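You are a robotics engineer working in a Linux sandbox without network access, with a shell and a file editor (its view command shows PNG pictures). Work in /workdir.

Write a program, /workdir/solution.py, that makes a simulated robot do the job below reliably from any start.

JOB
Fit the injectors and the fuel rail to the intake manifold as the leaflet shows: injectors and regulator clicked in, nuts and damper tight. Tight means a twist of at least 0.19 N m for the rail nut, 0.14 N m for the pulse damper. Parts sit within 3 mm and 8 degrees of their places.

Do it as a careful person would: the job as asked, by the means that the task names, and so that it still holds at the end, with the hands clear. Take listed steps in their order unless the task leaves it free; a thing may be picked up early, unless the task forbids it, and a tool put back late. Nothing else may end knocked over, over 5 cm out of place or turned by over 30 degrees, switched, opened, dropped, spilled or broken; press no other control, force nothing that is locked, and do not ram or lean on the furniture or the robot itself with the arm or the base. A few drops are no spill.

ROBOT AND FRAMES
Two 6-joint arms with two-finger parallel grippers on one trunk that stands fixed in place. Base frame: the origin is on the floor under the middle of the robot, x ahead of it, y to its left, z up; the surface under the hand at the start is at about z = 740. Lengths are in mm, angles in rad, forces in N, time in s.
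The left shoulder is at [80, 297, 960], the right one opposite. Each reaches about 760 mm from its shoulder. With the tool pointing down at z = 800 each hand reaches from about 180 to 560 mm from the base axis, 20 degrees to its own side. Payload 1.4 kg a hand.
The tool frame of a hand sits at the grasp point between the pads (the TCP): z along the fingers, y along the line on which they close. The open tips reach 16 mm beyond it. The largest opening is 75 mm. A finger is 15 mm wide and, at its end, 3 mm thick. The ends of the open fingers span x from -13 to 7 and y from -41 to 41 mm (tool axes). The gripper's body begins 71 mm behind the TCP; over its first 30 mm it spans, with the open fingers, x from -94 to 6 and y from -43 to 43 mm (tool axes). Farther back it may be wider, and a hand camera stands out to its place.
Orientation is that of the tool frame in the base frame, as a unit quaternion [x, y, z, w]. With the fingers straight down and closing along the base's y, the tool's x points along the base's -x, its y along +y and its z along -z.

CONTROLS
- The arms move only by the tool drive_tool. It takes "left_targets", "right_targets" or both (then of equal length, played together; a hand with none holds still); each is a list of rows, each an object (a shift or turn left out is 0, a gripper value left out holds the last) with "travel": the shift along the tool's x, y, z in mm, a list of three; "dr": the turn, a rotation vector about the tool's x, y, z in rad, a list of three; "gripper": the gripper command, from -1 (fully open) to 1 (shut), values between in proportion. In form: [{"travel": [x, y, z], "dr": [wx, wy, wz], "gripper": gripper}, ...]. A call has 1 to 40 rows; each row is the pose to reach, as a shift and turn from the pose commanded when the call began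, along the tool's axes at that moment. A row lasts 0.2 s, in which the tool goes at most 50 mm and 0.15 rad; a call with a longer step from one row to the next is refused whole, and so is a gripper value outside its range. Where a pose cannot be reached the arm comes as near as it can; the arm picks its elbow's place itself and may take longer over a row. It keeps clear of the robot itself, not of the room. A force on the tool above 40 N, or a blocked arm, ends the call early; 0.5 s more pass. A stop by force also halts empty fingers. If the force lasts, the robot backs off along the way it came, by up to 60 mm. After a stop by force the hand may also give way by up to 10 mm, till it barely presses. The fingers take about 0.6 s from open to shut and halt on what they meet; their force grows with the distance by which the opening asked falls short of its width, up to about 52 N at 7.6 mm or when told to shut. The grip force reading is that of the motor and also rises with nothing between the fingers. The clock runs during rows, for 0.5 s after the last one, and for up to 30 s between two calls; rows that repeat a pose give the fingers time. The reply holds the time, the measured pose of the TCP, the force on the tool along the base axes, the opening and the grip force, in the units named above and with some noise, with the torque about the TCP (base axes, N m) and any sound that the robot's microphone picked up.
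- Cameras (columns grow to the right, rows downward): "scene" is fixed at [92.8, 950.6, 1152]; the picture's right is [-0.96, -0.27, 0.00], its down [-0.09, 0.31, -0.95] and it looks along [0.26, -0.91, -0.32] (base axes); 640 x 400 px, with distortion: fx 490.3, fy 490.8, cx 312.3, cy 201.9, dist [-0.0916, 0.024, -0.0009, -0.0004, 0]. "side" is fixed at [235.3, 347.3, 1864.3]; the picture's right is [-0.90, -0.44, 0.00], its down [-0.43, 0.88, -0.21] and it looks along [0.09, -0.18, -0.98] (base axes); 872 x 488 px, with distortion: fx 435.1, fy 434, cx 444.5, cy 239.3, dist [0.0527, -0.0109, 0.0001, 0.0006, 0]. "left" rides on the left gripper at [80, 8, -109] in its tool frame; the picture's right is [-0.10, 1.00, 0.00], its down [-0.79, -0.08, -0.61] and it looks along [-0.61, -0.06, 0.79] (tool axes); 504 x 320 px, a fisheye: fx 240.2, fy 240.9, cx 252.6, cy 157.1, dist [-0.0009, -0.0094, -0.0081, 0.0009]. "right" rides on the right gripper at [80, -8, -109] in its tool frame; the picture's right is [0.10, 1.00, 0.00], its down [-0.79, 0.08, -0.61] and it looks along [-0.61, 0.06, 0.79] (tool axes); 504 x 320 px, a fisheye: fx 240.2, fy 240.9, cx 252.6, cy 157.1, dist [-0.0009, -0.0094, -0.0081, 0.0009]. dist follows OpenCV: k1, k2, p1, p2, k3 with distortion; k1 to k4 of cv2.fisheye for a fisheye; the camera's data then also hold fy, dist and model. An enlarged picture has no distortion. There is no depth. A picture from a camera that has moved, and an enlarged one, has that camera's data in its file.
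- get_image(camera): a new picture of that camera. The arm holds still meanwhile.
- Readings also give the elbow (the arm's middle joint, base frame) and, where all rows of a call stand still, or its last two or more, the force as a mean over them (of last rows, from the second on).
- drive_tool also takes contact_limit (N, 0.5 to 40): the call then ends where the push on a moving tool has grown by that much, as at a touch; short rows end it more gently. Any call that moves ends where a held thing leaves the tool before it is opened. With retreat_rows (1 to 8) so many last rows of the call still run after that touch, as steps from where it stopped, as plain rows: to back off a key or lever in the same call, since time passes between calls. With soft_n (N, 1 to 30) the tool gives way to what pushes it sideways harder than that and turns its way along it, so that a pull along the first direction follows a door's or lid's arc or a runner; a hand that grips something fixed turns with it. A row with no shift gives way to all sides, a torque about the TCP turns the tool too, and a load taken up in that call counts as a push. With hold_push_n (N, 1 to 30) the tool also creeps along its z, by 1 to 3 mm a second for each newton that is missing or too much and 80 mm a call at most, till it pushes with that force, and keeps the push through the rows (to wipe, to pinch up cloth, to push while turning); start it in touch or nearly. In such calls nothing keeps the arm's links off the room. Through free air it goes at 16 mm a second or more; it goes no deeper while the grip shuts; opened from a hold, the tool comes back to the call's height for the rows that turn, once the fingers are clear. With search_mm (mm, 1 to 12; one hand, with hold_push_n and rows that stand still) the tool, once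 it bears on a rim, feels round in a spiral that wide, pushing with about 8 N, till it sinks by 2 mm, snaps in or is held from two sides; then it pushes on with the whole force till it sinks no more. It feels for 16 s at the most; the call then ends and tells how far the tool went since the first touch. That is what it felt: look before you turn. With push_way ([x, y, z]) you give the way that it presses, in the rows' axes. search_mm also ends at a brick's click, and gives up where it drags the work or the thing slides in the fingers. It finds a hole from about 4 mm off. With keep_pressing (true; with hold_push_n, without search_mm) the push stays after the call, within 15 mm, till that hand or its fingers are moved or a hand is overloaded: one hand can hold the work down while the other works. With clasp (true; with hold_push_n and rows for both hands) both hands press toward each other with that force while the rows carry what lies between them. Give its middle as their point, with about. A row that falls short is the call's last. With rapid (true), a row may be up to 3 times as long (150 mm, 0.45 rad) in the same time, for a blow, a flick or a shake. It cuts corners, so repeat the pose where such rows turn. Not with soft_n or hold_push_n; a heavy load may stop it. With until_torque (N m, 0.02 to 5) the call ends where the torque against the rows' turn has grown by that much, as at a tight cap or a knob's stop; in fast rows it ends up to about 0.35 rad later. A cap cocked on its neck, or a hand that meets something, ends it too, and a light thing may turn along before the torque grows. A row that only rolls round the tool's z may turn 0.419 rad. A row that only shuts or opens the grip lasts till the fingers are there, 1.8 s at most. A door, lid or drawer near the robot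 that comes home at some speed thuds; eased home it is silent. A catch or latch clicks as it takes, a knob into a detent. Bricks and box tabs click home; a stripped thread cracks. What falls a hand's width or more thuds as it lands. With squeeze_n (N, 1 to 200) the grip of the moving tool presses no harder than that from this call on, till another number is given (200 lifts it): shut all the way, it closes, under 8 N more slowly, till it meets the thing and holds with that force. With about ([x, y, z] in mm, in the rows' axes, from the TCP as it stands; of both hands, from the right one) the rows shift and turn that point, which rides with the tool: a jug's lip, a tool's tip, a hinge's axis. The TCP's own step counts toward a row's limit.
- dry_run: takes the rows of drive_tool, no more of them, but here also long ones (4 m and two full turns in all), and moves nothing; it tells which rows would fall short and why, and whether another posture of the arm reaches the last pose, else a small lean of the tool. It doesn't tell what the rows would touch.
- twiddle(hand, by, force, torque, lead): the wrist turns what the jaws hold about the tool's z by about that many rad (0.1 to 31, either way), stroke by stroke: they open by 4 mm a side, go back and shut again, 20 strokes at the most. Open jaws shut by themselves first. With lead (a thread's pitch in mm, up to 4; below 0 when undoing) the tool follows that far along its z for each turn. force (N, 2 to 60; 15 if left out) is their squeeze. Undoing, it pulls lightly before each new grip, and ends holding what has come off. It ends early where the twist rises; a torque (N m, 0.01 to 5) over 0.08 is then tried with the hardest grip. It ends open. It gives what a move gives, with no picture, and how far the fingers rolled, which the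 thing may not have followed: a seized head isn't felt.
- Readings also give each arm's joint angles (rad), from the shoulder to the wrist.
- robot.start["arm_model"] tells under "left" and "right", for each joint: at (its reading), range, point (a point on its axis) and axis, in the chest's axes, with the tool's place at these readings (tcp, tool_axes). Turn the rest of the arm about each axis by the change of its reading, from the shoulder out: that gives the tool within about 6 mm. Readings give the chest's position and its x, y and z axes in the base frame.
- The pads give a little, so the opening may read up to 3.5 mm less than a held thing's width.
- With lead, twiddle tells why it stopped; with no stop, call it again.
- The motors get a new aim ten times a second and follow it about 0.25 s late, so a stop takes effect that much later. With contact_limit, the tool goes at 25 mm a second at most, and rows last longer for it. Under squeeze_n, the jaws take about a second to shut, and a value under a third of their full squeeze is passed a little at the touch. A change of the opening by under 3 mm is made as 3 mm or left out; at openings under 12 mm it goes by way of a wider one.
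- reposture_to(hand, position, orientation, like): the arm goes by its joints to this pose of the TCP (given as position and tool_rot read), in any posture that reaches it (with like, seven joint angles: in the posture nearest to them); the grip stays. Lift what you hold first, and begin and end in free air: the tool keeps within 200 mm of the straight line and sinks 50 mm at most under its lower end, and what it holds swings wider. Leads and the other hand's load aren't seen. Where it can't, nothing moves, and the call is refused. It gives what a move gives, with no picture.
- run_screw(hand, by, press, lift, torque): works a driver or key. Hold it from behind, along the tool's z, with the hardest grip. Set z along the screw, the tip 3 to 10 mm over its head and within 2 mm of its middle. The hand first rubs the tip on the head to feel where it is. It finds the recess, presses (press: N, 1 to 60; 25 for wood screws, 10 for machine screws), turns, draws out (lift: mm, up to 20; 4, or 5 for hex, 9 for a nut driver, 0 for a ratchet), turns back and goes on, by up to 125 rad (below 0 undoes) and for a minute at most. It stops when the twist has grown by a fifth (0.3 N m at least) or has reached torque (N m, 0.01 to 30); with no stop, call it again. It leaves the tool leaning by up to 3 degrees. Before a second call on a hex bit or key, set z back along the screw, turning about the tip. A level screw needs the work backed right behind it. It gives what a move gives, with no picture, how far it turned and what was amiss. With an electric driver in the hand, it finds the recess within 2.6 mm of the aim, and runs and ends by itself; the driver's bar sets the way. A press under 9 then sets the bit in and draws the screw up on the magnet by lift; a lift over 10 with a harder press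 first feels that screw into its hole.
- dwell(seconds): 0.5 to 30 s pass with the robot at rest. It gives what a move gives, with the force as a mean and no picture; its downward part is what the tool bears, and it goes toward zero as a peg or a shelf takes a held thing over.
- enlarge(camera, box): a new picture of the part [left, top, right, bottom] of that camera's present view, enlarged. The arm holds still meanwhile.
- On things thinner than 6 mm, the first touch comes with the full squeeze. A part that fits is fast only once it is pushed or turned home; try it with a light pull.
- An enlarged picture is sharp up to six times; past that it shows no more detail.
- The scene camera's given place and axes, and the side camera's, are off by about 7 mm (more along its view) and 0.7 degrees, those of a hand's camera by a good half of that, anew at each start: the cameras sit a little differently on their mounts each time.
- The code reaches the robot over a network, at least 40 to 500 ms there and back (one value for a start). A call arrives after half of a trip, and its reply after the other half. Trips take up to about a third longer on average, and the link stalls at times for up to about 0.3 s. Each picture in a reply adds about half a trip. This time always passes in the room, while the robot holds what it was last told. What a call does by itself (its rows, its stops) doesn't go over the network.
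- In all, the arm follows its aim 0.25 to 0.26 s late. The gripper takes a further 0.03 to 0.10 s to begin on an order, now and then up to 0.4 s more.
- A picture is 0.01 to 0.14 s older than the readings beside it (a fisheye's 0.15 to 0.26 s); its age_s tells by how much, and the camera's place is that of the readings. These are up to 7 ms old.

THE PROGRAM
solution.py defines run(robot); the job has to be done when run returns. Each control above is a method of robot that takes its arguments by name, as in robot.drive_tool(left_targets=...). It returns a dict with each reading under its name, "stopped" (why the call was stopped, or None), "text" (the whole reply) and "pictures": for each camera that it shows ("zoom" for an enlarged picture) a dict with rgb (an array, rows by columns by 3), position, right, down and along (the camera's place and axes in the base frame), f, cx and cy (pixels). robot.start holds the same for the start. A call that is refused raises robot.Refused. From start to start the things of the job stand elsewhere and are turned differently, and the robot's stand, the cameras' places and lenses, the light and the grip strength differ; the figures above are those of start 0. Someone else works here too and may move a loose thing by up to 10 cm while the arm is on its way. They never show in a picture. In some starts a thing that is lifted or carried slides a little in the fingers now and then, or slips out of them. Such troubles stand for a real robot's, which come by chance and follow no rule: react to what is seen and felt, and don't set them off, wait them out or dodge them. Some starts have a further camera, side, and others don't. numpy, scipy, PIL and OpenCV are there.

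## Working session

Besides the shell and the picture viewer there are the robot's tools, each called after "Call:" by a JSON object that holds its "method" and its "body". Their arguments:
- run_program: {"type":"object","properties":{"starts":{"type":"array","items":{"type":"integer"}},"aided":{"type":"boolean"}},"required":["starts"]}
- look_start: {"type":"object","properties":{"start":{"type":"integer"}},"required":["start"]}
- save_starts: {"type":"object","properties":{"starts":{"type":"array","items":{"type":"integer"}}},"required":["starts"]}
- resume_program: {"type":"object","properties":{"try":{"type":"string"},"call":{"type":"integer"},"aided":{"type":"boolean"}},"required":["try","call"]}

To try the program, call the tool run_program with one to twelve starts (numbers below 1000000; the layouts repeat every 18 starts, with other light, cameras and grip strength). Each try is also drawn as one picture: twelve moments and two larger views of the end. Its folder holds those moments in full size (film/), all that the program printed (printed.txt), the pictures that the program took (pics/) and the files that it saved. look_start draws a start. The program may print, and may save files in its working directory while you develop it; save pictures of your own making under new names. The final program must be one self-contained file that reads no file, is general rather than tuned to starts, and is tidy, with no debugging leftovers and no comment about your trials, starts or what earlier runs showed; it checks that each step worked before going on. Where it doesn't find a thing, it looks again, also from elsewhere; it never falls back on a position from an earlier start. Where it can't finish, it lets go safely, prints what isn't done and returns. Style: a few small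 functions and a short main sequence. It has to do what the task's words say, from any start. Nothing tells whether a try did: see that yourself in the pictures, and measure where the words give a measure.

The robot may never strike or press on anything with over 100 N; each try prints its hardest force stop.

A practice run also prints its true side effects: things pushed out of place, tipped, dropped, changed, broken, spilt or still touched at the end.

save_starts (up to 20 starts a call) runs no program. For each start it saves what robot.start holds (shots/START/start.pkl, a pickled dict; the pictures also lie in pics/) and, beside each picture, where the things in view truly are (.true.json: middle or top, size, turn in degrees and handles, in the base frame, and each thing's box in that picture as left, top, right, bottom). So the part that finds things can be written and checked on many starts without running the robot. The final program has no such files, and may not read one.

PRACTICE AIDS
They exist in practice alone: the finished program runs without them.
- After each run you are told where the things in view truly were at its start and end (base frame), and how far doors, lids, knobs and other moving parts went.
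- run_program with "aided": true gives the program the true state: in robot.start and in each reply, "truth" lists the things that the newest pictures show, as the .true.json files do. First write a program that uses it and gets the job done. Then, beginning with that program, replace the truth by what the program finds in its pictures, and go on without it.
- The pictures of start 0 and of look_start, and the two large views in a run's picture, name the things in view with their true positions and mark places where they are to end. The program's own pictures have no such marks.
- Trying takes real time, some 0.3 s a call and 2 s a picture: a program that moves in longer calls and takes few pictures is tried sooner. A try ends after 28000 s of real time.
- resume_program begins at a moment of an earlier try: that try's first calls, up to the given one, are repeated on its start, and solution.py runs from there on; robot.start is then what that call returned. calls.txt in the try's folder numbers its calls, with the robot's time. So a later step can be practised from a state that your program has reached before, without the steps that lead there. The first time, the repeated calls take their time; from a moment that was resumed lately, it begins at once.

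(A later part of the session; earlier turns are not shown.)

```bash
cd /workdir && cat src/a_geometry.py src/b_models.py
```

```text
"""Fits seals, injectors, spacers, fuel rail, nuts, regulator and damper to the intake manifold.

Lengths are in mm, angles in rad, and poses are 4 x 4 matrices in the base frame.
"""
import functools
import itertools

import cv2
import numpy as np
from scipy import ndimage
from scipy.spatial import ConvexHull
from scipy.spatial.transform import Rotation

# ---------------------------------------------------------------- geometry

X, Y, Z = np.eye(3)
norm = np.linalg.norm


def unit(v):
    v = np.asarray(v, float)
    return v / np.maximum(norm(v, axis=-1, keepdims=True), 1e-9)


def turn(vector):
    return cv2.Rodrigues(np.asarray(vector, float))[0]


def turns(axis, angles):
    """Turns about one axis, by each of the angles."""
    cross, a = np.cross(np.eye(3), axis), np.asarray(angles)[..., None, None]
    return np.eye(3) + np.sin(a) * cross + (1 - np.cos(a)) * (cross @ cross)


def turn_vector(rot):
    return Rotation.from_matrix(rot[..., :3, :3]).as_rotvec()


def pose(place=(0, 0, 0), rot=np.eye(3)):
    out = np.zeros(np.broadcast_shapes(np.shape(place)[:-1], np.shape(rot)[:-2]) + (4, 4))
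    out[..., :3, :3], out[..., :3, 3], out[..., 3, 3] = rot, place, 1
    return out


def upright(place, yaw=0.0):
    return pose(place, turn(Z * yaw))


def inverse(t):
    return np.linalg.inv(t)


def apply(t, points):
    """The points, carried by a pose or by each of many."""
    shift = t[:3, 3] if t.ndim == 2 else t[..., None, :3, 3]
    return np.asarray(points, float) @ np.swapaxes(t[..., :3, :3], -1, -2) + shift


def shifted(t, shift):
    return pose(t[..., :3, 3] + shift, t[..., :3, :3])


def turned(t, vector, point):
    """The pose t, turned about a point of the frame that it is given in."""
    rot = turn(vector)
    return pose(point + rot @ (t[:3, 3] - point), rot @ t[:3, :3])


def nudged(t, step):
    """The pose t, shifted and turned along its own axes."""
    return t @ pose(step[:3], turn(step[3:]))


def difference(a, b):
    """The shift and turn along a's axes that lead to b."""
    d = inverse(a) @ b
    return np.concatenate([d[..., :3, 3], turn_vector(d)], -1)


def frame(place, z_axis, x_hint):
    z_axis = unit(z_axis)
    x_axis = unit(x_hint - z_axis * (z_axis @ x_hint))
    return pose(place, np.c_[x_axis, np.cross(z_axis, x_axis), z_axis])


def angle(a, b):
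    return float(np.arccos(np.clip(unit(a) @ unit(b), -1, 1)))


def wrap(a, period=2 * np.pi):
    return (a + period / 2) % period - period / 2


def yaw_of(t):
    return float(np.arctan2(t[1, 0], t[0, 0]))


def spaced(length, step):
    count = max(1, int(length / step))
    return (np.arange(count) + 0.5) / count


def grid(*axes):
    return np.stack(np.meshgrid(*axes, indexing="ij"), -1).reshape(-1, len(axes))


class Tube:
    """A cylinder or cone along the z of its own frame, with an optional bore."""

    def __init__(self, z0, z1, r0, r1=None, bore=0.0, at=np.eye(4), colour=None, edges="01s"):
        self.z0, self.z1, self.r0, self.r1 = z0, z1, r0, r0 if r1 is None else r1
        self.bore, self.at, self.back, self.colour, self.edges = bore, at, inverse(at), colour, edges
        r = max(self.r0, self.r1)
        self.corners = apply(at, grid([-r, r], [-r, r], [z0, z1]))
        self.middle, self.reach = self.corners.mean(0), np.hypot((z1 - z0) / 2, r)

    def distance(self, points):
        p = apply(self.back, points)
        r, z = np.hypot(p[..., 0], p[..., 1]), p[..., 2]
        side = r - self.r0 - (self.r1 - self.r0) * np.clip((z - self.z0) / (self.z1 - self.z0), 0, 1)
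        if self.bore:
            side = np.maximum(side, self.bore - r)
        end = np.maximum(self.z0 - z, z - self.z1)
        return np.minimum(np.maximum(side, end), 0) + np.hypot(np.maximum(side, 0), np.maximum(end, 0))

    def outline(self, eye, step):
        """Points and tangents of the rims (edges 0 and 1) and of the sides as the eye sees them (s)."""
        points, tangents = [np.zeros((0, 3))], [np.zeros((0, 3))]
        for key, z, outer in (("0", self.z0, self.r0), ("1", self.z1, self.r1)):
            for r in (outer, self.bore):
                if r and key in self.edges:
                    a = 2 * np.pi * spaced(max(2 * np.pi * round(r), 12 * step), step)
                    points.append(np.c_[r * np.cos(a), r * np.sin(a), np.full(len(a), z)])
                    tangents.append(np.c_[-np.sin(a), np.cos(a), 0 * a])
        e = apply(self.back, eye)
        level = self.r0 + (self.r1 - self.r0) * (e[2] - self.z0) / (self.z1 - self.z0)
        if "s" in self.edges and abs(level) < np.hypot(e[0], e[1]):
            for sign in (-1, 1):
                a = np.arctan2(e[1], e[0]) + sign * np.arccos(level / np.hypot(e[0], e[1]))
                out = np.array([np.cos(a), np.sin(a), 0])
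                p, q = out * self.r0 + Z * self.z0, out * self.r1 + Z * self.z1
                s = spaced(round(self.z1 - self.z0), step)[:, None]
                points.append(p + s * (q - p))
                tangents.append(unit(q - p) + 0 * s)
        return apply(self.at, np.vstack(points)), np.vstack(tangents) @ self.at[:3, :3].T


class Box:
    """A box between two corners in its own frame."""

    def __init__(self, low, high, at=np.eye(4), colour=None, edges="xyz"):
        self.half = (np.array(high, float) - low) / 2
        self.at = at @ pose(low + self.half)
        self.back, self.colour, self.edges = inverse(self.at), colour, edges
        self.corners = apply(self.at, grid(*np.c_[-self.half, self.half]))
        self.middle, self.reach = self.at[:3, 3], norm(self.half)

    def distance(self, points):
        d = np.abs(apply(self.back, points)) - self.half
        return np.minimum(d.max(-1), 0) + norm(np.maximum(d, 0), axis=-1)

    def outline(self, eye, step):
        """Points and tangents of the edges along the named axes."""
        points, tangents = [np.zeros((0, 3))], [np.zeros((0, 3))]
        for k in ["xyz".index(key) for key in self.edges]:
            s = 2 * spaced(round(2 * self.half[k]), step) - 1
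            for a, b in itertools.product((-1, 1), repeat=2):
                points.append(np.roll(np.c_[s, a + 0 * s, b + 0 * s], k, axis=1) * self.half)
                tangents.append(np.tile(np.eye(3)[k], (len(s), 1)))
        return apply(self.at, np.vstack(points)), np.vstack(tangents) @ self.at[:3, :3].T


class Hull:
    """The convex solid round some corners; its edges are the given pairs of them."""

    def __init__(self, corners, edges=(), colour=None):
        self.corners, self.edges, self.colour = np.array(corners, float), list(edges), colour
        self.planes = np.unique(ConvexHull(self.corners).equations.round(6), axis=0)
        self.middle = (self.corners.min(0) + self.corners.max(0)) / 2
        self.reach = norm(self.corners - self.middle, axis=1).max()

    def distance(self, points):
        return (points @ self.planes[:, :3].T + self.planes[:, 3]).max(-1)

    def outline(self, eye, step):
        points, tangents = [np.zeros((0, 3))], [np.zeros((0, 3))]
        for p, q in (self.corners[list(pair)] for pair in self.edges):
            s = spaced(round(norm(q - p)), step)[:, None]
            points.append(p + s * (q - p))
            tangents.append(unit(q - p) + 0 * s)
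        return np.vstack(points), np.vstack(tangents)


def hexagon(z0, z1, flats, colour=None):
    """A hexagonal prism with two of its corners on the x axis."""
    corners = [turn(Z * k * np.pi / 3) @ [flats / 3 ** 0.5, 0, z] for z in (z0, z1) for k in range(6)]
    return Hull(corners, [e for k in range(6) for e in ((k, k + 6), (k + 6, (k + 1) % 6 + 6))], colour)


class Shape(list):
    """The solids that a thing is made of."""

    def __init__(self, *solids):
        super().__init__(solids)
        self.boxes = np.array([[solid.corners.min(0), solid.corners.max(0)] for solid in solids])
        self.low, self.high = self.boxes[:, 0].min(0), self.boxes[:, 1].max(0)
        self.middle, self.reach = (self.low + self.high) / 2, norm(self.high - self.low) / 2

    def distance(self, points, limit=1e3):
        """How far the points lie outside, up to a limit."""
        out = np.full(len(points), float(limit))
        for solid, (low, high) in zip(self, self.boxes):
            near = np.flatnonzero(((points > low - limit) & (points < high + limit)).all(1))
            if len(near):
                out[near] = np.minimum(out[near], solid.distance(points[near]))
        return out

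    def skin(self, step):
        """Points on the surface, about a step apart."""
        points = grid(*[np.linspace(a - 1, b + 1, int((b - a) / step) + 2) for a, b in zip(self.low, self.high)])
        points = points[np.abs(self.distance(points)) < 0.6 * step]
        for _ in range(4):
            away = np.transpose([self.distance(points + e) - self.distance(points - e) for e in np.eye(3) * 0.05])
            points = points - unit(away) * self.distance(points)[:, None]
        return points

    def hides(self, points, eye):
        """Which of the points the shape hides from the eye; both are given in its frame."""
        out = np.zeros(len(points), bool)
        rays, length = unit(eye - points), norm(eye - points, axis=1)
        for solid in [self] + self:
            along = ((solid.middle - points) * rays).sum(1)
            miss = norm(points + along[:, None] * rays - solid.middle, axis=1)
            live = np.flatnonzero(~out & (miss < solid.reach) & (along > -solid.reach) & (along < length + solid.reach))
            if solid is self:
                if not len(live):
                    break
                continue
            gone = np.maximum(along[live] - solid.reach, 0.8)
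            while len(live):
                d = solid.distance(points[live] + gone[:, None] * rays[live])
                out[live[d < -0.15]] = True
                gone = gone + np.maximum(d, 0.7 + 0.03 * np.minimum(gone, 50))
                keep = (d >= -0.15) & (gone < np.minimum(along[live] + solid.reach, length[live]))
                live, gone = live[keep], gone[keep]
        return out


# ---------------------------------------------------------------- the things, as solids

TABLE = 740.0
TO_X, TO_Y, DOWN = pose(rot=turn(Y * np.pi / 2)), pose(rot=turn(-X * np.pi / 2)), turn(Y * np.pi)
PORTS = np.array([[0, y, 0] for y in (132.0, 44.0, -44.0, -132.0)])
STUDS = np.array([[26, y, 0] for y in (88.0, -88.0)])
SOCKET, NIPPLE = np.array([0, -161.0, 0]), np.array([0, 161.0, 0])
PORT_FLOOR, PORT_TOP, BOSS_TOP, STUD_TOP, BOARD_TOP = 37.5, 47.0, 97.0, 148.0, 26.0
PINCH = np.array([1.0, 0, 10.0])


@functools.lru_cache(maxsize=None)
def fingers(gap):
    tip = [[7, 0, 15.5], [7, 2.75, 15.5], [9.6, 6.7, -16], [7, 0, -16], [-5, 0, 15.5], [-5, 2.75, 15.5],
           [-23.4, 0.2, -8], [-15, 5.7, -16]]
    blade = [[7, 0, -16], [9.6, 6.7, -16], [12.6, 19.7, -52], [7, 2.2, -52], [-23.4, 0.2, -8], [-41.6, 1.6, -28],
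             [-50, 8, -52], [-50, 12, -52]]
    root = [[-41, 2, -29], [-41, 7, -30], [-93, 3, -51], [-93, 16, -52], [-93, 3, -63], [-93, 22, -63], [7, 3, -63],
            [10, 23, -63], [7, 3, -52], [10, 20, -52]]
    pieces = (tip, [(0, 1), (1, 2), (0, 4), (4, 6)]), (blade, [(1, 2), (4, 5)]), (root, [])
    return Shape(*[Hull((corners + Y * (gap / 2 + 0.2)) * [1, side, 1], edges)
                   for corners, edges in pieces for side in (1, -1)], Box([-95, -44, -88], [12, 44, -63], edges=""))


HAND_BODY = Shape(Tube(-195, -88, 29, at=pose([-43, 0, 0])), Box([-126, -29, -205], [-70, 29, -150]),
                  Box([-20, -9, -124], [80, 9, -116]), Box([75, -19, -133], [101, 19, -107]))
STAND = Shape(Box([-70, -432, 700], [170, 432, 865]), Tube(865, 1900, 45, at=pose([0, 0, 0])))


class Kind:
    """What is known of a kind of thing.

    It is gripped across its spine's z at one of the stations (height, width), from one of so many sides.
    Twins are the turns that leave it as it is; rests are the poses in which it lies on a level.
    """

    def __init__(self, name, *solids, stations=(), sides=1, spine=np.eye(4), twins=(np.eye(4),), rests=(np.eye(4),),
                 squeeze=200):
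        self.name, self.shape, self.squeeze = name, Shape(*solids), squeeze
        self.stations, self.sides, self.spine = stations, sides, spine
        self.twins, self.rests = np.array(twins), rests
        self.colour = next((solid.colour for solid in solids if solid.colour), None)

    def paint(self):
        """Some points within the parts that have the kind's colour."""
        painted = Shape(*[solid for solid in self.shape if solid.colour])
        points = np.random.default_rng(0).uniform(painted.low, painted.high, (4000, 3))
        return points[painted.distance(points) < 0][:50]

    def skin(self):
        return self.shape.skin(np.clip(self.shape.reach / 7, 4, 12))


def spun(count):
    return pose(rot=turns(Z, np.arange(count) * 2 * np.pi / count))


def either_way_up(height):
    return np.concatenate([spun(24), spun(24) @ pose(Z * height, DOWN)])


def lying(height, slope=0.0, roll=0.0):
    """The pose of a thing whose z points along x and rises by the slope."""
    return pose(Z * height, turn(Y * (np.pi / 2 - slope)) @ turn(Z * roll))


MANIFOLD = Kind(
    "manifold",
    Box([-40, -196, 0], [148, 196, 5], edges="xy"), Box([-39.5, -60.4, 5], [-23.7, 60.4, 5.3], edges="xy"),
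    Box([-21, -169, 5], [21, 169, 37], edges=""), Tube(-182, 150, 30, at=pose([112, 0, 37.6]) @ TO_Y, edges=""),
    *[Tube(PORT_FLOOR, PORT_TOP, 16.5, bore=11.5, at=pose(p), edges="1") for p in PORTS],
    *[Tube(0, 95, 15, at=frame(p + Z * 21, [100, -0.12 * p[1], 15], Z), edges="") for p in PORTS],
    *[Tube(45, BOSS_TOP, 12.5, 10.5, at=pose(p), edges="1s") for p in STUDS],
    *[Tube(BOSS_TOP, STUD_TOP, 3.8, at=pose(p), edges="1s") for p in STUDS],
    *[Tube(5, 9.5, 5.5, at=pose([x, y, 0]), edges="1") for x in (-29, 137) for y in (-185, 185)])
SEAL_BOARD = Kind(
    "seal board", Box([-105, -65, 0], [105, 65, BOARD_TOP], colour="wood"),
    *[Tube(20, BOARD_TOP, 5.5, at=pose([x, y, 0]), edges="1") for x in (-10, 62) for y in (-32, 32)])
FITTINGS_BOARD = Kind(
    "fittings board", Box([-105, -75, 0], [105, 75, BOARD_TOP], colour="wood"),
    Tube(20, BOARD_TOP, 5.5, at=pose([70, 43, 0]), edges="1"))
RAIL_REST = Kind("rail rest", Box([-24, -110, 0], [24, 110, 8], colour="wood"),
                 *[Box([-20, y - 18, 8], [20, y + 18, 28], colour="wood") for y in (-88, 88)], twins=spun(2))
LEAFLET = Kind("leaflet", Box([0, -215, 0], [2, 215, 305], at=pose(rot=turn(Y * 0.45)), colour="white", edges="yz"))
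DRIVER = Kind("nut driver", Tube(0, 30, 8, edges=""), Tube(30, 106, 14, colour="yellow", edges="1s"), twins=spun(24))
SEAL = Kind(
    "seal", Tube(0, 13, 11.1, bore=5.15, colour="orange"),
    stations=[(13.5, 22.2), (10, 22.2)], twins=either_way_up(13), rests=[np.eye(4), lying(11.1)], squeeze=12)
SPACER = Kind(
    "spacer", Tube(0, 34, 9.3, bore=5.1, colour="black"),
    stations=[(27, 18.6), (19, 18.6)], twins=either_way_up(34), rests=[np.eye(4), lying(9.3)])
NUT = Kind(
    "nut", Tube(0, 1.2, 8.5, colour="gold", edges="1"), hexagon(1.2, 10, 13, "gold"), Tube(9, 10, 4.15, edges="1"),
    stations=[(10.5, 13)], twins=spun(6), rests=[np.eye(4), pose(Z * 10, DOWN), lying(8.3, -0.22, np.pi / 6)])
DAMPER = Kind(
    "damper", hexagon(0, 10, 19), Tube(10, 25, 15.6), Tube(25, 26.4, 15.6, 14.2, bore=8, colour="silver", edges=""),
    Tube(26, 30, 7.9, edges="1s"),
    stations=[(21, 31.2)], twins=spun(24), rests=[np.eye(4), pose(Z * 30, DOWN), lying(15.6)])
INJECTOR = Kind(
    "injector", Tube(0, 1.2, 3.3, 4.4, edges="0"), Tube(1.2, 19.7, 4.4, edges="s"), Tube(19.7, 34.2, 8.1, edges="0s"),
    Tube(34.2, 62.8, 10, colour="green"), Tube(62.8, 72.3, 5.2, edges="s"), Tube(72.3, 75.8, 5.5),
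    Tube(75.8, 80, 5.2, 3.5, edges="1s"),
    Box([-5.6, -7.6, 0], [5.6, 7.6, 26.5], at=pose(Z * 43.3, turn(-Y * 1.14)), colour="green"),
    stations=[(27, 16.2), (40, 20), (56, 20), (72, 11)], sides=16,
    rests=[lying(10, 0, side * 1.47) for side in (1, -1)])
REGULATOR = Kind(
    "regulator", Tube(0, 1, 3.9, 4.9, edges="0"), Tube(1, 10.2, 4.9, colour="gold", edges="s"),
    Tube(10.2, 12.75, 12.8, 15.2, edges="01s"), Tube(12.75, 21.1, 15.2, colour="gold", edges="s"),
    Tube(21.1, 25, 17.5, colour="gold"), Tube(25, 40.5, 14.2, colour="gold", edges="1s"),
    Tube(40.5, 43, 14.2, 11.4, edges="1s"), Tube(10, 32.5, 2.4, at=pose(Z * 36.4) @ TO_X, colour="gold", edges="1s"),
    stations=[(23, 35), (35, 28.4)], sides=16,
    rests=[lying(23, -0.23, roll) for roll in np.linspace(1.2, 2 * np.pi - 1.2, 9)] + [pose(Z * 43, DOWN)])
RAIL = Kind(
    "rail", Box([-10, -180, 14], [10, 180, 33], colour="red"),
    *[Box(p + [-16, -13, 28], p + [13, 13, 33], colour="red") for p in STUDS],
    *[Tube(28, 33, 4.7, at=pose(p), edges="1") for p in STUDS],
    *[Tube(0, 14, 9.5, at=pose(p), colour="red", edges="0s") for p in PORTS],
    Tube(33, 45, 9.8, bore=5.5, at=pose(SOCKET), edges="1s"),
    Tube(33, 37.5, 9, at=pose(NIPPLE), edges="1s"), Tube(37.5, 47, 4.7, at=pose(NIPPLE), edges=""),
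    stations=[(y, 20) for y in (0, -18, 18)], sides=4, spine=pose(Z * 23.5) @ TO_Y,
    rests=[pose(Z * 14), np.eye(4), pose(Z * 10, turn(-Y * np.pi / 2))])


class Thing:
    """A thing in the room. While an arm holds it, hold is its pose in that tool's frame."""

    def __init__(self, kind, at):
        self.kind, self.shape, self.rest = kind, kind.shape, at
        self.arm, self.hold, self.fitted = None, None, False

    @property
    def at(self):
        return self.arm.at @ self.hold if self.arm else self.rest

    @property
    def middle(self):
        return apply(self.at, self.shape.middle)
```

```bash
cd /workdir && cat src/c_view.py src/d_arm.py src/e_routes.py
```

```text
# ---------------------------------------------------------------- pictures

class View:
    """A picture with its lens and the camera's pose (x right, y down, z along the view)."""

    def __init__(self, picture):
        self.rgb = np.ascontiguousarray(picture["rgb"])
        self.model = picture.get("model", "pinhole")
        self.dist = np.asarray(picture.get("dist", np.zeros(5)), float)
        self.focal = np.array([picture["f"], picture.get("fy", picture["f"])], float)
        self.centre = np.array([picture["cx"], picture["cy"]], float)
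        self.size = np.array(self.rgb.shape[1::-1])
        self.given = frame(picture["position"], picture["along"], np.asarray(picture["right"], float))
        self.at = self.given
        self.smooth = cv2.GaussianBlur(np.log(self.rgb.astype(np.float32) + 12), (0, 0), 0.8)

    def pixels(self, local):
        """Where points given in the camera's frame show."""
        k, flat, z = self.dist, local[..., :2], local[..., 2:]
        r = np.maximum(norm(flat, axis=-1, keepdims=True), 1e-9)
        if self.model == "fisheye":
            a = np.minimum(np.arctan2(r, z), 1.45)
            return flat / r * a * np.polyval([k[3], k[2], k[1], k[0], 1], a * a) * self.focal + self.centre
        flat = flat / np.maximum(z, 0.2 * r)
        r2 = np.minimum((flat ** 2).sum(-1, keepdims=True), 2.0)
        skew = 2 * flat * (flat @ k[[3, 2]])[..., None] + r2 * k[[3, 2]]
        return (flat * (1 + k[0] * r2 + k[1] * r2 ** 2) + skew) * self.focal + self.centre

    def project(self, points):
        return self.pixels(apply(inverse(self.at), points))

    def rays(self, pixels):
        flat = (np.asarray(pixels, float).reshape(-1, 1, 2) - self.centre) / self.focal
        if self.model == "fisheye":
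            flat = cv2.fisheye.undistortPoints(flat, np.eye(3), self.dist)
        else:
            flat = cv2.undistortPoints(flat, np.eye(3), self.dist)
        return unit(np.c_[flat[:, 0], np.ones(len(flat))]) @ self.at[:3, :3].T

    def on_level(self, pixels, z):
        rays = self.rays(pixels)
        return self.at[:3, 3] + rays * ((z - self.at[2, 3]) / np.minimum(rays[:, 2:], -1e-3))

    def inside(self, pixels, margin=0):
        ok = ((pixels >= margin) & (pixels <= self.size - 1 - margin)).all(-1)
        if self.model == "fisheye":
            ok &= norm(pixels - self.centre, axis=-1) < 0.485 * self.size[0] - margin
        return ok


def sample(image, pixels):
    p = pixels.astype(np.float32)
    return cv2.remap(image, p[..., 0], p[..., 1], cv2.INTER_LINEAR, borderMode=cv2.BORDER_REPLICATE)


class Outline:
    """The visible edges of a shape in a view, each with the picture's edges that lie near it."""

    def __init__(self, view, shape, local, screens, span, step):
        eye = inverse(local)[:3, 3]
        parts = [solid.outline(eye, step) for solid in shape]
        points, tangents = (np.vstack([part[i] for part in parts]) for i in (0, 1))
        self.index = np.flatnonzero(view.inside(view.pixels(apply(local, points)), 3))
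        self.index = self.index[~shape.hides(points[self.index], eye)]
        self.whole = len(self.index)
        for screen, screen_local in screens:
            back = inverse(screen_local)
            self.index = self.index[~screen.hides(apply(back @ local, points[self.index]), back[:3, 3])]
        self.view, self.points = view, points[self.index]
        self.origin = view.pixels(apply(local, self.points))
        along = unit(view.pixels(apply(local, self.points + 0.1 * tangents[self.index])) - self.origin)
        self.normal = along[:, ::-1] * [1, -1]
        self.offset, self.strength = np.zeros((2, len(self.points), 4))
        if span and len(self.points):
            self.search(along, int(span) + 2)

    def search(self, along, span):
        steps = np.arange(-span, span + 1)
        line = self.origin[:, None] + steps[None, :, None] * self.normal[:, None]
        profile = sum(sample(self.view.smooth, line + k * along[:, None]) for k in (-1.5, 0, 1.5)) / 3
        slope = norm(profile[:, 2:] - profile[:, :-2], axis=-1) * self.view.inside(line[:, 1:-1], 1)
        before, here, after = slope[:, :-2], slope[:, 1:-1], slope[:, 2:]
        peaks = np.where((here > before) & (here >= after), here, 0)
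        exact = steps[2:-2] + 0.5 * (before - after) / np.minimum(before - 2 * here + after, -1e-6)
        best = np.argsort(-peaks, axis=1)[:, :4]
        peaks = np.take_along_axis(peaks, best, 1)
        self.offset = np.take_along_axis(exact, best, 1) * (peaks > 0)
        self.strength = peaks ** 2 / (peaks ** 2 + 0.15 ** 2) * np.sqrt(peaks / (peaks[:, :1] + 1e-6))

    def moved(self, local):
        return ((self.view.pixels(apply(local, self.points)) - self.origin) * self.normal).sum(1)

    def pull(self, moved, sigma):
        """Each point's way to the picture's edge, and how sure that is."""
        gap = self.offset - moved[:, None]
        weight = self.strength * np.exp(-0.5 * (gap / sigma) ** 2)
        total = weight.sum(1)
        return (weight * gap).sum(1) / (total + 1e-9), total / (total + 0.15)


def fit(place, spread, schedule, step=2.0):
    """Adjusts numbers, which are zero give or take their spread, till shapes lie on the pictures' edges.

    place(numbers) lists (view, shape, its pose in the camera's frame, what may hide it). Returns the
    numbers, their covariance and the outlines, each with the sureness of its points.
    """
    spread = np.asarray(spread, float)
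    x, eye = np.zeros(len(spread)), np.eye(len(spread))
    for span, sigma in schedule:
        outlines = [Outline(*item, span, step) for item in place(x * spread)]
        slope = np.array([np.concatenate([o.moved(item[2]) for o, item in zip(outlines, place((x + e) * spread))])
                          for e in eye * 1e-3]).T * 1e3
        cuts, move = np.cumsum([len(o.points) for o in outlines])[:-1], np.zeros(len(x))
        for width in np.geomspace(max(span / 2, sigma), sigma, 10):
            pulls = [o.pull(m, width) for o, m in zip(outlines, np.split(slope @ move, cuts))]
            gap, sure = (np.concatenate(column) for column in zip(*pulls))
            weight = 0.3 * sure / width ** 2
            stiffness = slope.T @ (slope * weight[:, None]) + eye
            move += np.linalg.solve(stiffness, slope.T @ (weight * gap) - x - move)
        x += move
    for outline, (_, sure) in zip(outlines, pulls):
        outline.sure = sure
    return x * spread, np.linalg.inv(stiffness) * np.outer(spread, spread), outlines


# ---------------------------------------------------------------- arms

LINKS, BEND, TCP = np.array([264.0, 252.2, 73.7]), 0.2404, np.array([43.0, 0, 167.0])
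LOW = np.array([-2.5, -1.536, 0.035, -1.536, -1.536, -2.059])
HIGH = np.array([2.5, 2.059, 3.054, 1.536, 1.536, 2.059])
# An arm's errors: the pose of its shoulder, its joints' zeros, its hand's pose, and a part that passes as it moves.
ERRORS = np.r_[[12] * 3, [0.02] * 3, [0.015] * 3, [0.06] * 3, [1.5] * 3, [0.007] * 3, [1.2] * 3, [0.004] * 3]
SIGHTING = np.r_[[0.25] * 3, [0.001] * 3]


class Trouble(Exception):
    """A step has not worked out."""


def chain(q):
    """The joints' places and the tool's pose, from the shoulder's axis, at the joint angles q."""
    yaw, slopes = turns(Z, q[..., 0]), np.cumsum(q[..., 1:4], -1) - [0, BEND, 0]
    steps = np.stack([np.sin(slopes), 0 * slopes, np.cos(slopes)], -1) * LINKS[:, None]
    points = (np.cumsum(steps, -2) + 20 * X) @ np.swapaxes(yaw, -1, -2)
    rot = yaw @ turns(Y, slopes[..., 2]) @ turns(X, q[..., 4]) @ turns(Z, q[..., 5])
    return points, pose(points[..., 2, :] + rot @ TCP, rot)


def joint_angles(tool):
    """The angles that bring the tool there; the arm is straight where that is too far."""
    wrist = tool[..., :3, 3] - tool[..., :3, :3] @ TCP
    yaw = np.arctan2(wrist[..., 1], wrist[..., 0])
    rot = turns(Z, -yaw) @ tool[..., :3, :3]
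    slope = wrap(np.arctan2(rot[..., 0, 2], rot[..., 2, 2]) - 2.3) + 2.3
    out = np.hypot(wrist[..., 0], wrist[..., 1]) - 20 - LINKS[2] * np.sin(slope)
    up = wrist[..., 2] - LINKS[2] * np.cos(slope)
    elbow = np.arccos(np.clip((out ** 2 + up ** 2 - LINKS[0] ** 2 - LINKS[1] ** 2) / (2 * LINKS[0] * LINKS[1]), -1, 1))
    shoulder = np.arctan2(out, up) - np.arctan2(LINKS[1] * np.sin(elbow), LINKS[0] + LINKS[1] * np.cos(elbow))
    return np.stack([yaw, shoulder, elbow + BEND, slope - shoulder - elbow - BEND,
                     np.arcsin(np.clip(-rot[..., 1, 2], -1, 1)), np.arctan2(rot[..., 1, 0], rot[..., 1, 1])], -1)


def leeway(q):
    """How far the joints are from their stops, and the arm from being straight."""
    straight = (q[..., 2] - BEND - 0.15) / 2
    return np.minimum(np.minimum(np.minimum(q - LOW, HIGH - q).min(-1), straight), 1.3 - np.abs(q[..., 4]))


class Arm:
    """An arm with its camera. It learns how its true pose differs from the readings."""

    def __init__(self, robot, side, things):
        self.robot, self.side, self.things, self.sign = robot, side, things, 1 if side == "left" else -1
        self.shoulder = pose([60, 300 * self.sign, 960])
        self.error, self.doubt = np.zeros(len(ERRORS)), np.diag(ERRORS ** 2)
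        self.other, self.load = None, None
        self.note(robot.start)
        self.whole = View(robot.start["pictures"][side])
        self.mount = self.given_mount = inverse(self.read) @ self.whole.given

    def note(self, reply):
        self.reply, self.gap = reply, reply[self.side + "_finger_gap"]
        self.force, self.moment = (np.array(reply[self.side + key]) for key in ("_force", "_moment"))
        self.set_read(pose(reply[self.side + "_position"], Rotation.from_quat(reply[self.side + "_tool_rot"]).as_matrix()))
        return reply

    def set_read(self, read):
        self.read, self.q = read, joint_angles(inverse(self.shoulder) @ read)
        self.at = self.tool(self.q)

    def base(self):
        return nudged(self.shoulder, self.error[:6])

    def tool(self, q, error=None):
        """The tool's true pose where the joints read q."""
        e = self.error if error is None else error
        return nudged(nudged(self.shoulder, e[:6]) @ chain(q + e[6:12])[1], e[12:18] + e[18:])

    def angles(self, tools):
        """What the joints read where the tool truly has these poses."""
        hand = nudged(np.eye(4), self.error[12:18] + self.error[18:])
        return joint_angles(inverse(self.base()) @ tools @ inverse(hand)) - self.error[6:12]

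    def slope(self):
        """How the camera's pose changes with each error."""
        here = self.at @ self.mount
        return np.array([difference(here, self.tool(self.q, self.error + e) @ self.mount) / e.sum()
                         for e in np.diag(ERRORS * 1e-3)]).T

    def learn(self, camera, doubt):
        """Takes in a measured pose of the camera."""
        before, noise = self.error, doubt + np.diag(SIGHTING ** 2)
        for _ in range(3):
            slope = self.slope()
            gain = self.doubt @ slope.T @ np.linalg.inv(slope @ self.doubt @ slope.T + noise)
            self.error = before + gain @ (difference(self.at @ self.mount, camera) + slope @ (self.error - before))
            self.at = self.tool(self.q)
        self.doubt = self.doubt - gain @ slope @ self.doubt

    def forget(self, q):
        """Lets the passing error fade for a move to the angles q."""
        kept = np.r_[np.ones(18), [np.exp(-(norm(q - self.q) / 0.7) ** 2)] * 6]
        self.error = self.error * kept
        self.doubt = self.doubt * np.outer(kept, kept) + np.diag((1 - kept ** 2) * ERRORS ** 2)

    def drive(self, path, **options):
        """Plays the joint angles of a path as rows; tells whether the call was stopped."""
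        steps = difference(self.read, self.shoulder @ chain(np.asarray(path))[1])
        rows = [dict(travel=step[:3].tolist(), dr=step[3:].tolist()) for step in steps]
        return self.note(self.robot.drive_tool(**{self.side + "_targets": rows}, **options))["stopped"]

    def follow(self, path, pace=1.0):
        """Goes through a dense path of joint angles in free air."""
        reads = self.shoulder @ chain(path)[1]
        steps = difference(reads[:-1], reads[1:])
        rows = np.r_[0, np.cumsum(np.maximum(norm(steps[:, :3], axis=1) / 38, norm(steps[:, 3:], axis=1) / 0.115))] / pace
        marks = np.linspace(0, max(rows[-1] - 0.2, 0), int(rows[-1]) + 2)[1:]
        marks = np.r_[marks, rows[-1]] if rows[-1] > 0.4 else rows[-1:]
        path = np.transpose([np.interp(marks, rows, column) for column in path.T])
        for chunk in np.array_split(path, len(path) // 20 + 1):
            if self.drive(chunk):
                raise Trouble(f"the {self.side} arm was stopped on its way")

    def line(self, target):
        step = difference(self.at, target)
        return self.angles(np.array([nudged(self.at, step * s) for s in np.linspace(0, 1, 12)]))

    def slide(self, target, pace=1.0, within=None):
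        """Goes straight to a pose, then corrects till it is within so many mm."""
        self.follow(self.line(target), pace)
        if within:
            self.settle(target, within)

    def settle(self, target, within):
        for _ in range(4):
            miss = difference(self.at, target)
            if norm(miss[:3]) < within and norm(miss[3:]) < within / 60:
                return
            self.follow(self.line(target))

    def jaws(self, gap, squeeze=200):
        rows = [dict(gripper=float(np.clip(1 - gap / 37.5, -1, 1)))]
        self.note(self.robot.drive_tool(**{self.side + "_targets": rows}, squeeze_n=squeeze))

    def rest(self, seconds=0.5):
        self.note(self.robot.dwell(seconds=seconds))

    def picture(self, point=None, size=None):
        """The camera's whole picture, or the enlarged part that is size mm wide at a point."""
        if point is None:
            view = self.whole = View(self.robot.get_image(camera=self.side)["pictures"][self.side])
        else:
            local = apply(inverse(self.at @ self.mount), point)
            half = np.clip(self.whole.focal[0] * size / 2 / norm(local), 42, 150)
            middle = np.clip(self.whole.pixels(local), half, self.whole.size - half)
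            box = np.r_[middle - half, middle + half].round().astype(int).tolist()
            view = View(self.robot.enlarge(camera=self.side, box=box)["pictures"]["zoom"])
        self.set_read(view.given @ inverse(self.given_mount))
        view.at, view.arm = self.at @ self.mount, self
        view.hand = [(fingers(round(self.gap)), inverse(self.mount))]
        return view


# ---------------------------------------------------------------- keeping clear of things

@functools.lru_cache(maxsize=None)
def hand_skin():
    """Points on the shut hand, the room that each needs, and how each moves with the gap."""
    jaws = np.vstack([Shape(*fingers(0)[:2]).skin(6), Shape(*fingers(0)[2:6]).skin(15)])
    points = np.vstack([jaws, Shape(fingers(0)[6], *HAND_BODY).skin(22)])
    travel = np.sign(points) * Y / 2 * (np.arange(len(points)) < len(jaws))[:, None]
    return points, np.clip(0.06 * norm(points - PINCH, axis=1) - 1, 0, 9), travel


def hand_points(gap):
    points, needs, travel = hand_skin()
    return points + travel * gap, needs


def arm_solids(arm, q, gap):
    """The arm as a list of shapes with their poses."""
    joints = np.vstack([[0, 0, -90], chain(q + arm.error[6:12])[0]])
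    links = Shape(*[Tube(-25, norm(b - a) + 25, 40, at=frame(a, b - a, Y + 0.1)) for a, b in zip(joints, joints[1:])])
    return [(links, arm.base()), (HAND_BODY, arm.tool(q)), (fingers(round(gap)), arm.tool(q))]


def obstacles(arm, but=None, other=True):
    """What the arm must keep clear of, as shapes with their poses."""
    out = [(thing.shape, thing.at) for thing in arm.things if thing is not but and thing.arm is not arm]
    out.append((STAND, arm.base() @ inverse(arm.shoulder)))
    return out + (arm_solids(arm.other, arm.other.q, arm.other.gap) if other else [])


def clearance(points, needs, solids, limit=25.0):
    """For each set of points, the least room to spare; up to a limit."""
    room = np.minimum((points[..., 2] - TABLE - needs).min(-1), limit)
    needs = np.broadcast_to(needs, points.shape[1])
    middle = points.mean(1)
    reach = (norm(points - middle[:, None], axis=-1) + needs).max(1)
    for shape, at in solids:
        back = inverse(at)
        outside = norm(np.maximum(np.abs(apply(back, middle) - shape.middle) - shape.high + shape.middle, 0), axis=1)
        near = np.flatnonzero((outside < reach + limit) & (room > -3))
        if len(near):
            local = apply(back, points[near].reshape(-1, 3))
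            spare = np.maximum(shape.low - local, local - shape.high).max(1) - np.tile(needs, len(near))
            close = spare < np.repeat(room[near], len(needs))
            spare[close] = shape.distance(local[close], limit + needs.max()) - np.tile(needs, len(near))[close]
            room[near] = np.minimum(room[near], spare.reshape(len(near), -1).min(1))
    return room


def room_for(arm, q, gap, solids, load=None):
    """The clearance of the arm, and of what it holds, at each of many joint angles."""
    joints, tools = chain(q + arm.error[6:12])
    hand, needs = hand_points(gap)
    if load:
        hand, needs = np.vstack([hand, apply(load.hold, load.kind.skin)]), np.r_[needs, np.zeros(len(load.kind.skin))]
    hand = apply(arm.base() @ tools @ nudged(np.eye(4), arm.error[12:18] + arm.error[18:]), hand)
    links = np.concatenate([joints[:, :1] + np.linspace(0, 1, 7)[:, None] * (joints[:, 1:2] - joints[:, :1]),
                            joints[:, 2:]], 1)
    return np.minimum(clearance(hand, needs, solids), clearance(apply(arm.base(), links), 42.0, solids))


def reachable(q):
    return np.clip(q, LOW + 0.04 + np.eye(6)[2] * 0.4, HIGH - 0.04)


def home(arm):
    return pose([270, 390 * arm.sign, 1010], turn(Z * 0.4 * arm.sign) @ DOWN)


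def detours(arm, target):
    """Lists of joint angles to pass on the way to a pose, the shortest first."""
    def raised(tool, lift):
        return reachable(arm.angles(shifted(tool, Z * lift)))

    yield []
    for lift in (25, 60, 110, 180):
        level = max(arm.at[2, 3], target[2, 3]) + lift
        ends = [raised(tool, level - tool[2, 3]) for tool in (arm.at, target)]
        yield from (ends[:1], ends[1:], ends, [raised(arm.at, lift), raised(target, lift)])
    yield [raised(arm.at, 60), arm.angles(home(arm)), raised(target, 60)]
    chance = np.random.default_rng(0)
    for _ in range(60):
        backs = [raised(tool @ pose(-Z * chance.uniform(0, 60)), chance.uniform(0, 120)) for tool in (arm.at, target)]
        yield [backs[0], reachable((backs[0] + backs[1]) / 2 + chance.normal(0, 0.35, 6)), backs[1]]


def move(arm, target, within=None):
    """Takes the tool to a pose, by a way that keeps clear of everything."""
    arm.forget(arm.angles(target))
    arm.set_read(arm.read)
    solids, best = obstacles(arm), (-np.inf, None)
    for stops in detours(arm, target):
        stops = [arm.q, *stops, arm.angles(target)]
        path = np.vstack([arm.q] + [np.linspace(a, b, int(norm(b - a) / 0.04) + 3)[1:] for a, b in zip(stops, stops[1:])])
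        room = room_for(arm, path, arm.gap, solids, arm.load)
        gone = np.r_[0, np.cumsum(norm(np.diff(chain(path)[1][:, :3, 3], axis=0), axis=1))]
        wanted = np.minimum(np.minimum(room[0] + 0.15 * gone, room[-1] + 0.15 * (gone[-1] - gone)) - 2, 18)
        best = max(best, ((room - wanted).min(), path), key=lambda pair: pair[0])
        if best[0] >= 0:
            break
    if best[0] < -8:
        raise Trouble(f"the {arm.side} arm finds no free way")
    arm.follow(best[1])
    if within:
        arm.settle(target, within)


def park(arm):
    if norm(arm.at[:3, 3] - home(arm)[:3, 3]) > 30:
        move(arm, home(arm))


def unseen(arm, points, eye, but=None):
    """Which of the points are hidden from the eye."""
    return np.any([shape.hides(apply(inverse(at), points), apply(inverse(at), eye))
                   for shape, at in obstacles(arm, but)], axis=0)


def vantage(arm, point, distance, slope=1.1, tried=(), but=None):
    """A pose from which the arm's camera sees the point well, and from another side than those tried."""
    yaw, fall, away = grid(np.arange(-2.2, 2.3, 0.2), np.arange(0.35, 1.6, 0.12), distance * np.array([1, 1.3, 1.7, 2.2])).T
    rays = np.c_[np.cos(fall) * np.cos(yaw), np.cos(fall) * np.sin(yaw), -np.sin(fall)]
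    rots = turns(Z, yaw) @ DOWN @ turns(Y, fall - 1.26)
    eyes = point - rays * away[:, None]
    tools = pose(eyes - rots @ arm.mount[:3, 3], rots)
    q = arm.angles(tools)
    cost = np.abs(fall - slope) + 2 * np.log(away / distance) + 0.2 * np.abs(q[:, 4:]).sum(1) + 0.1 * norm(q - arm.q, axis=1)
    for eye in tried:
        cost += 1.5 * np.exp(-(norm(rays - unit(point - eye), axis=1) / 0.35) ** 2)
    order = [i for i in np.argsort(cost) if leeway(q[i]) > 0.08][:150]
    free = [i for i, room in zip(order, room_for(arm, q[order], arm.gap, obstacles(arm), arm.load)) if room > 20] if order else []
    for i in free:
        if unseen(arm, point + grid([-8, 8], [-8, 8], [4]), eyes[i], but).mean() < 0.3:
            return tools[i]
    return tools[free[0]] if free else None
```

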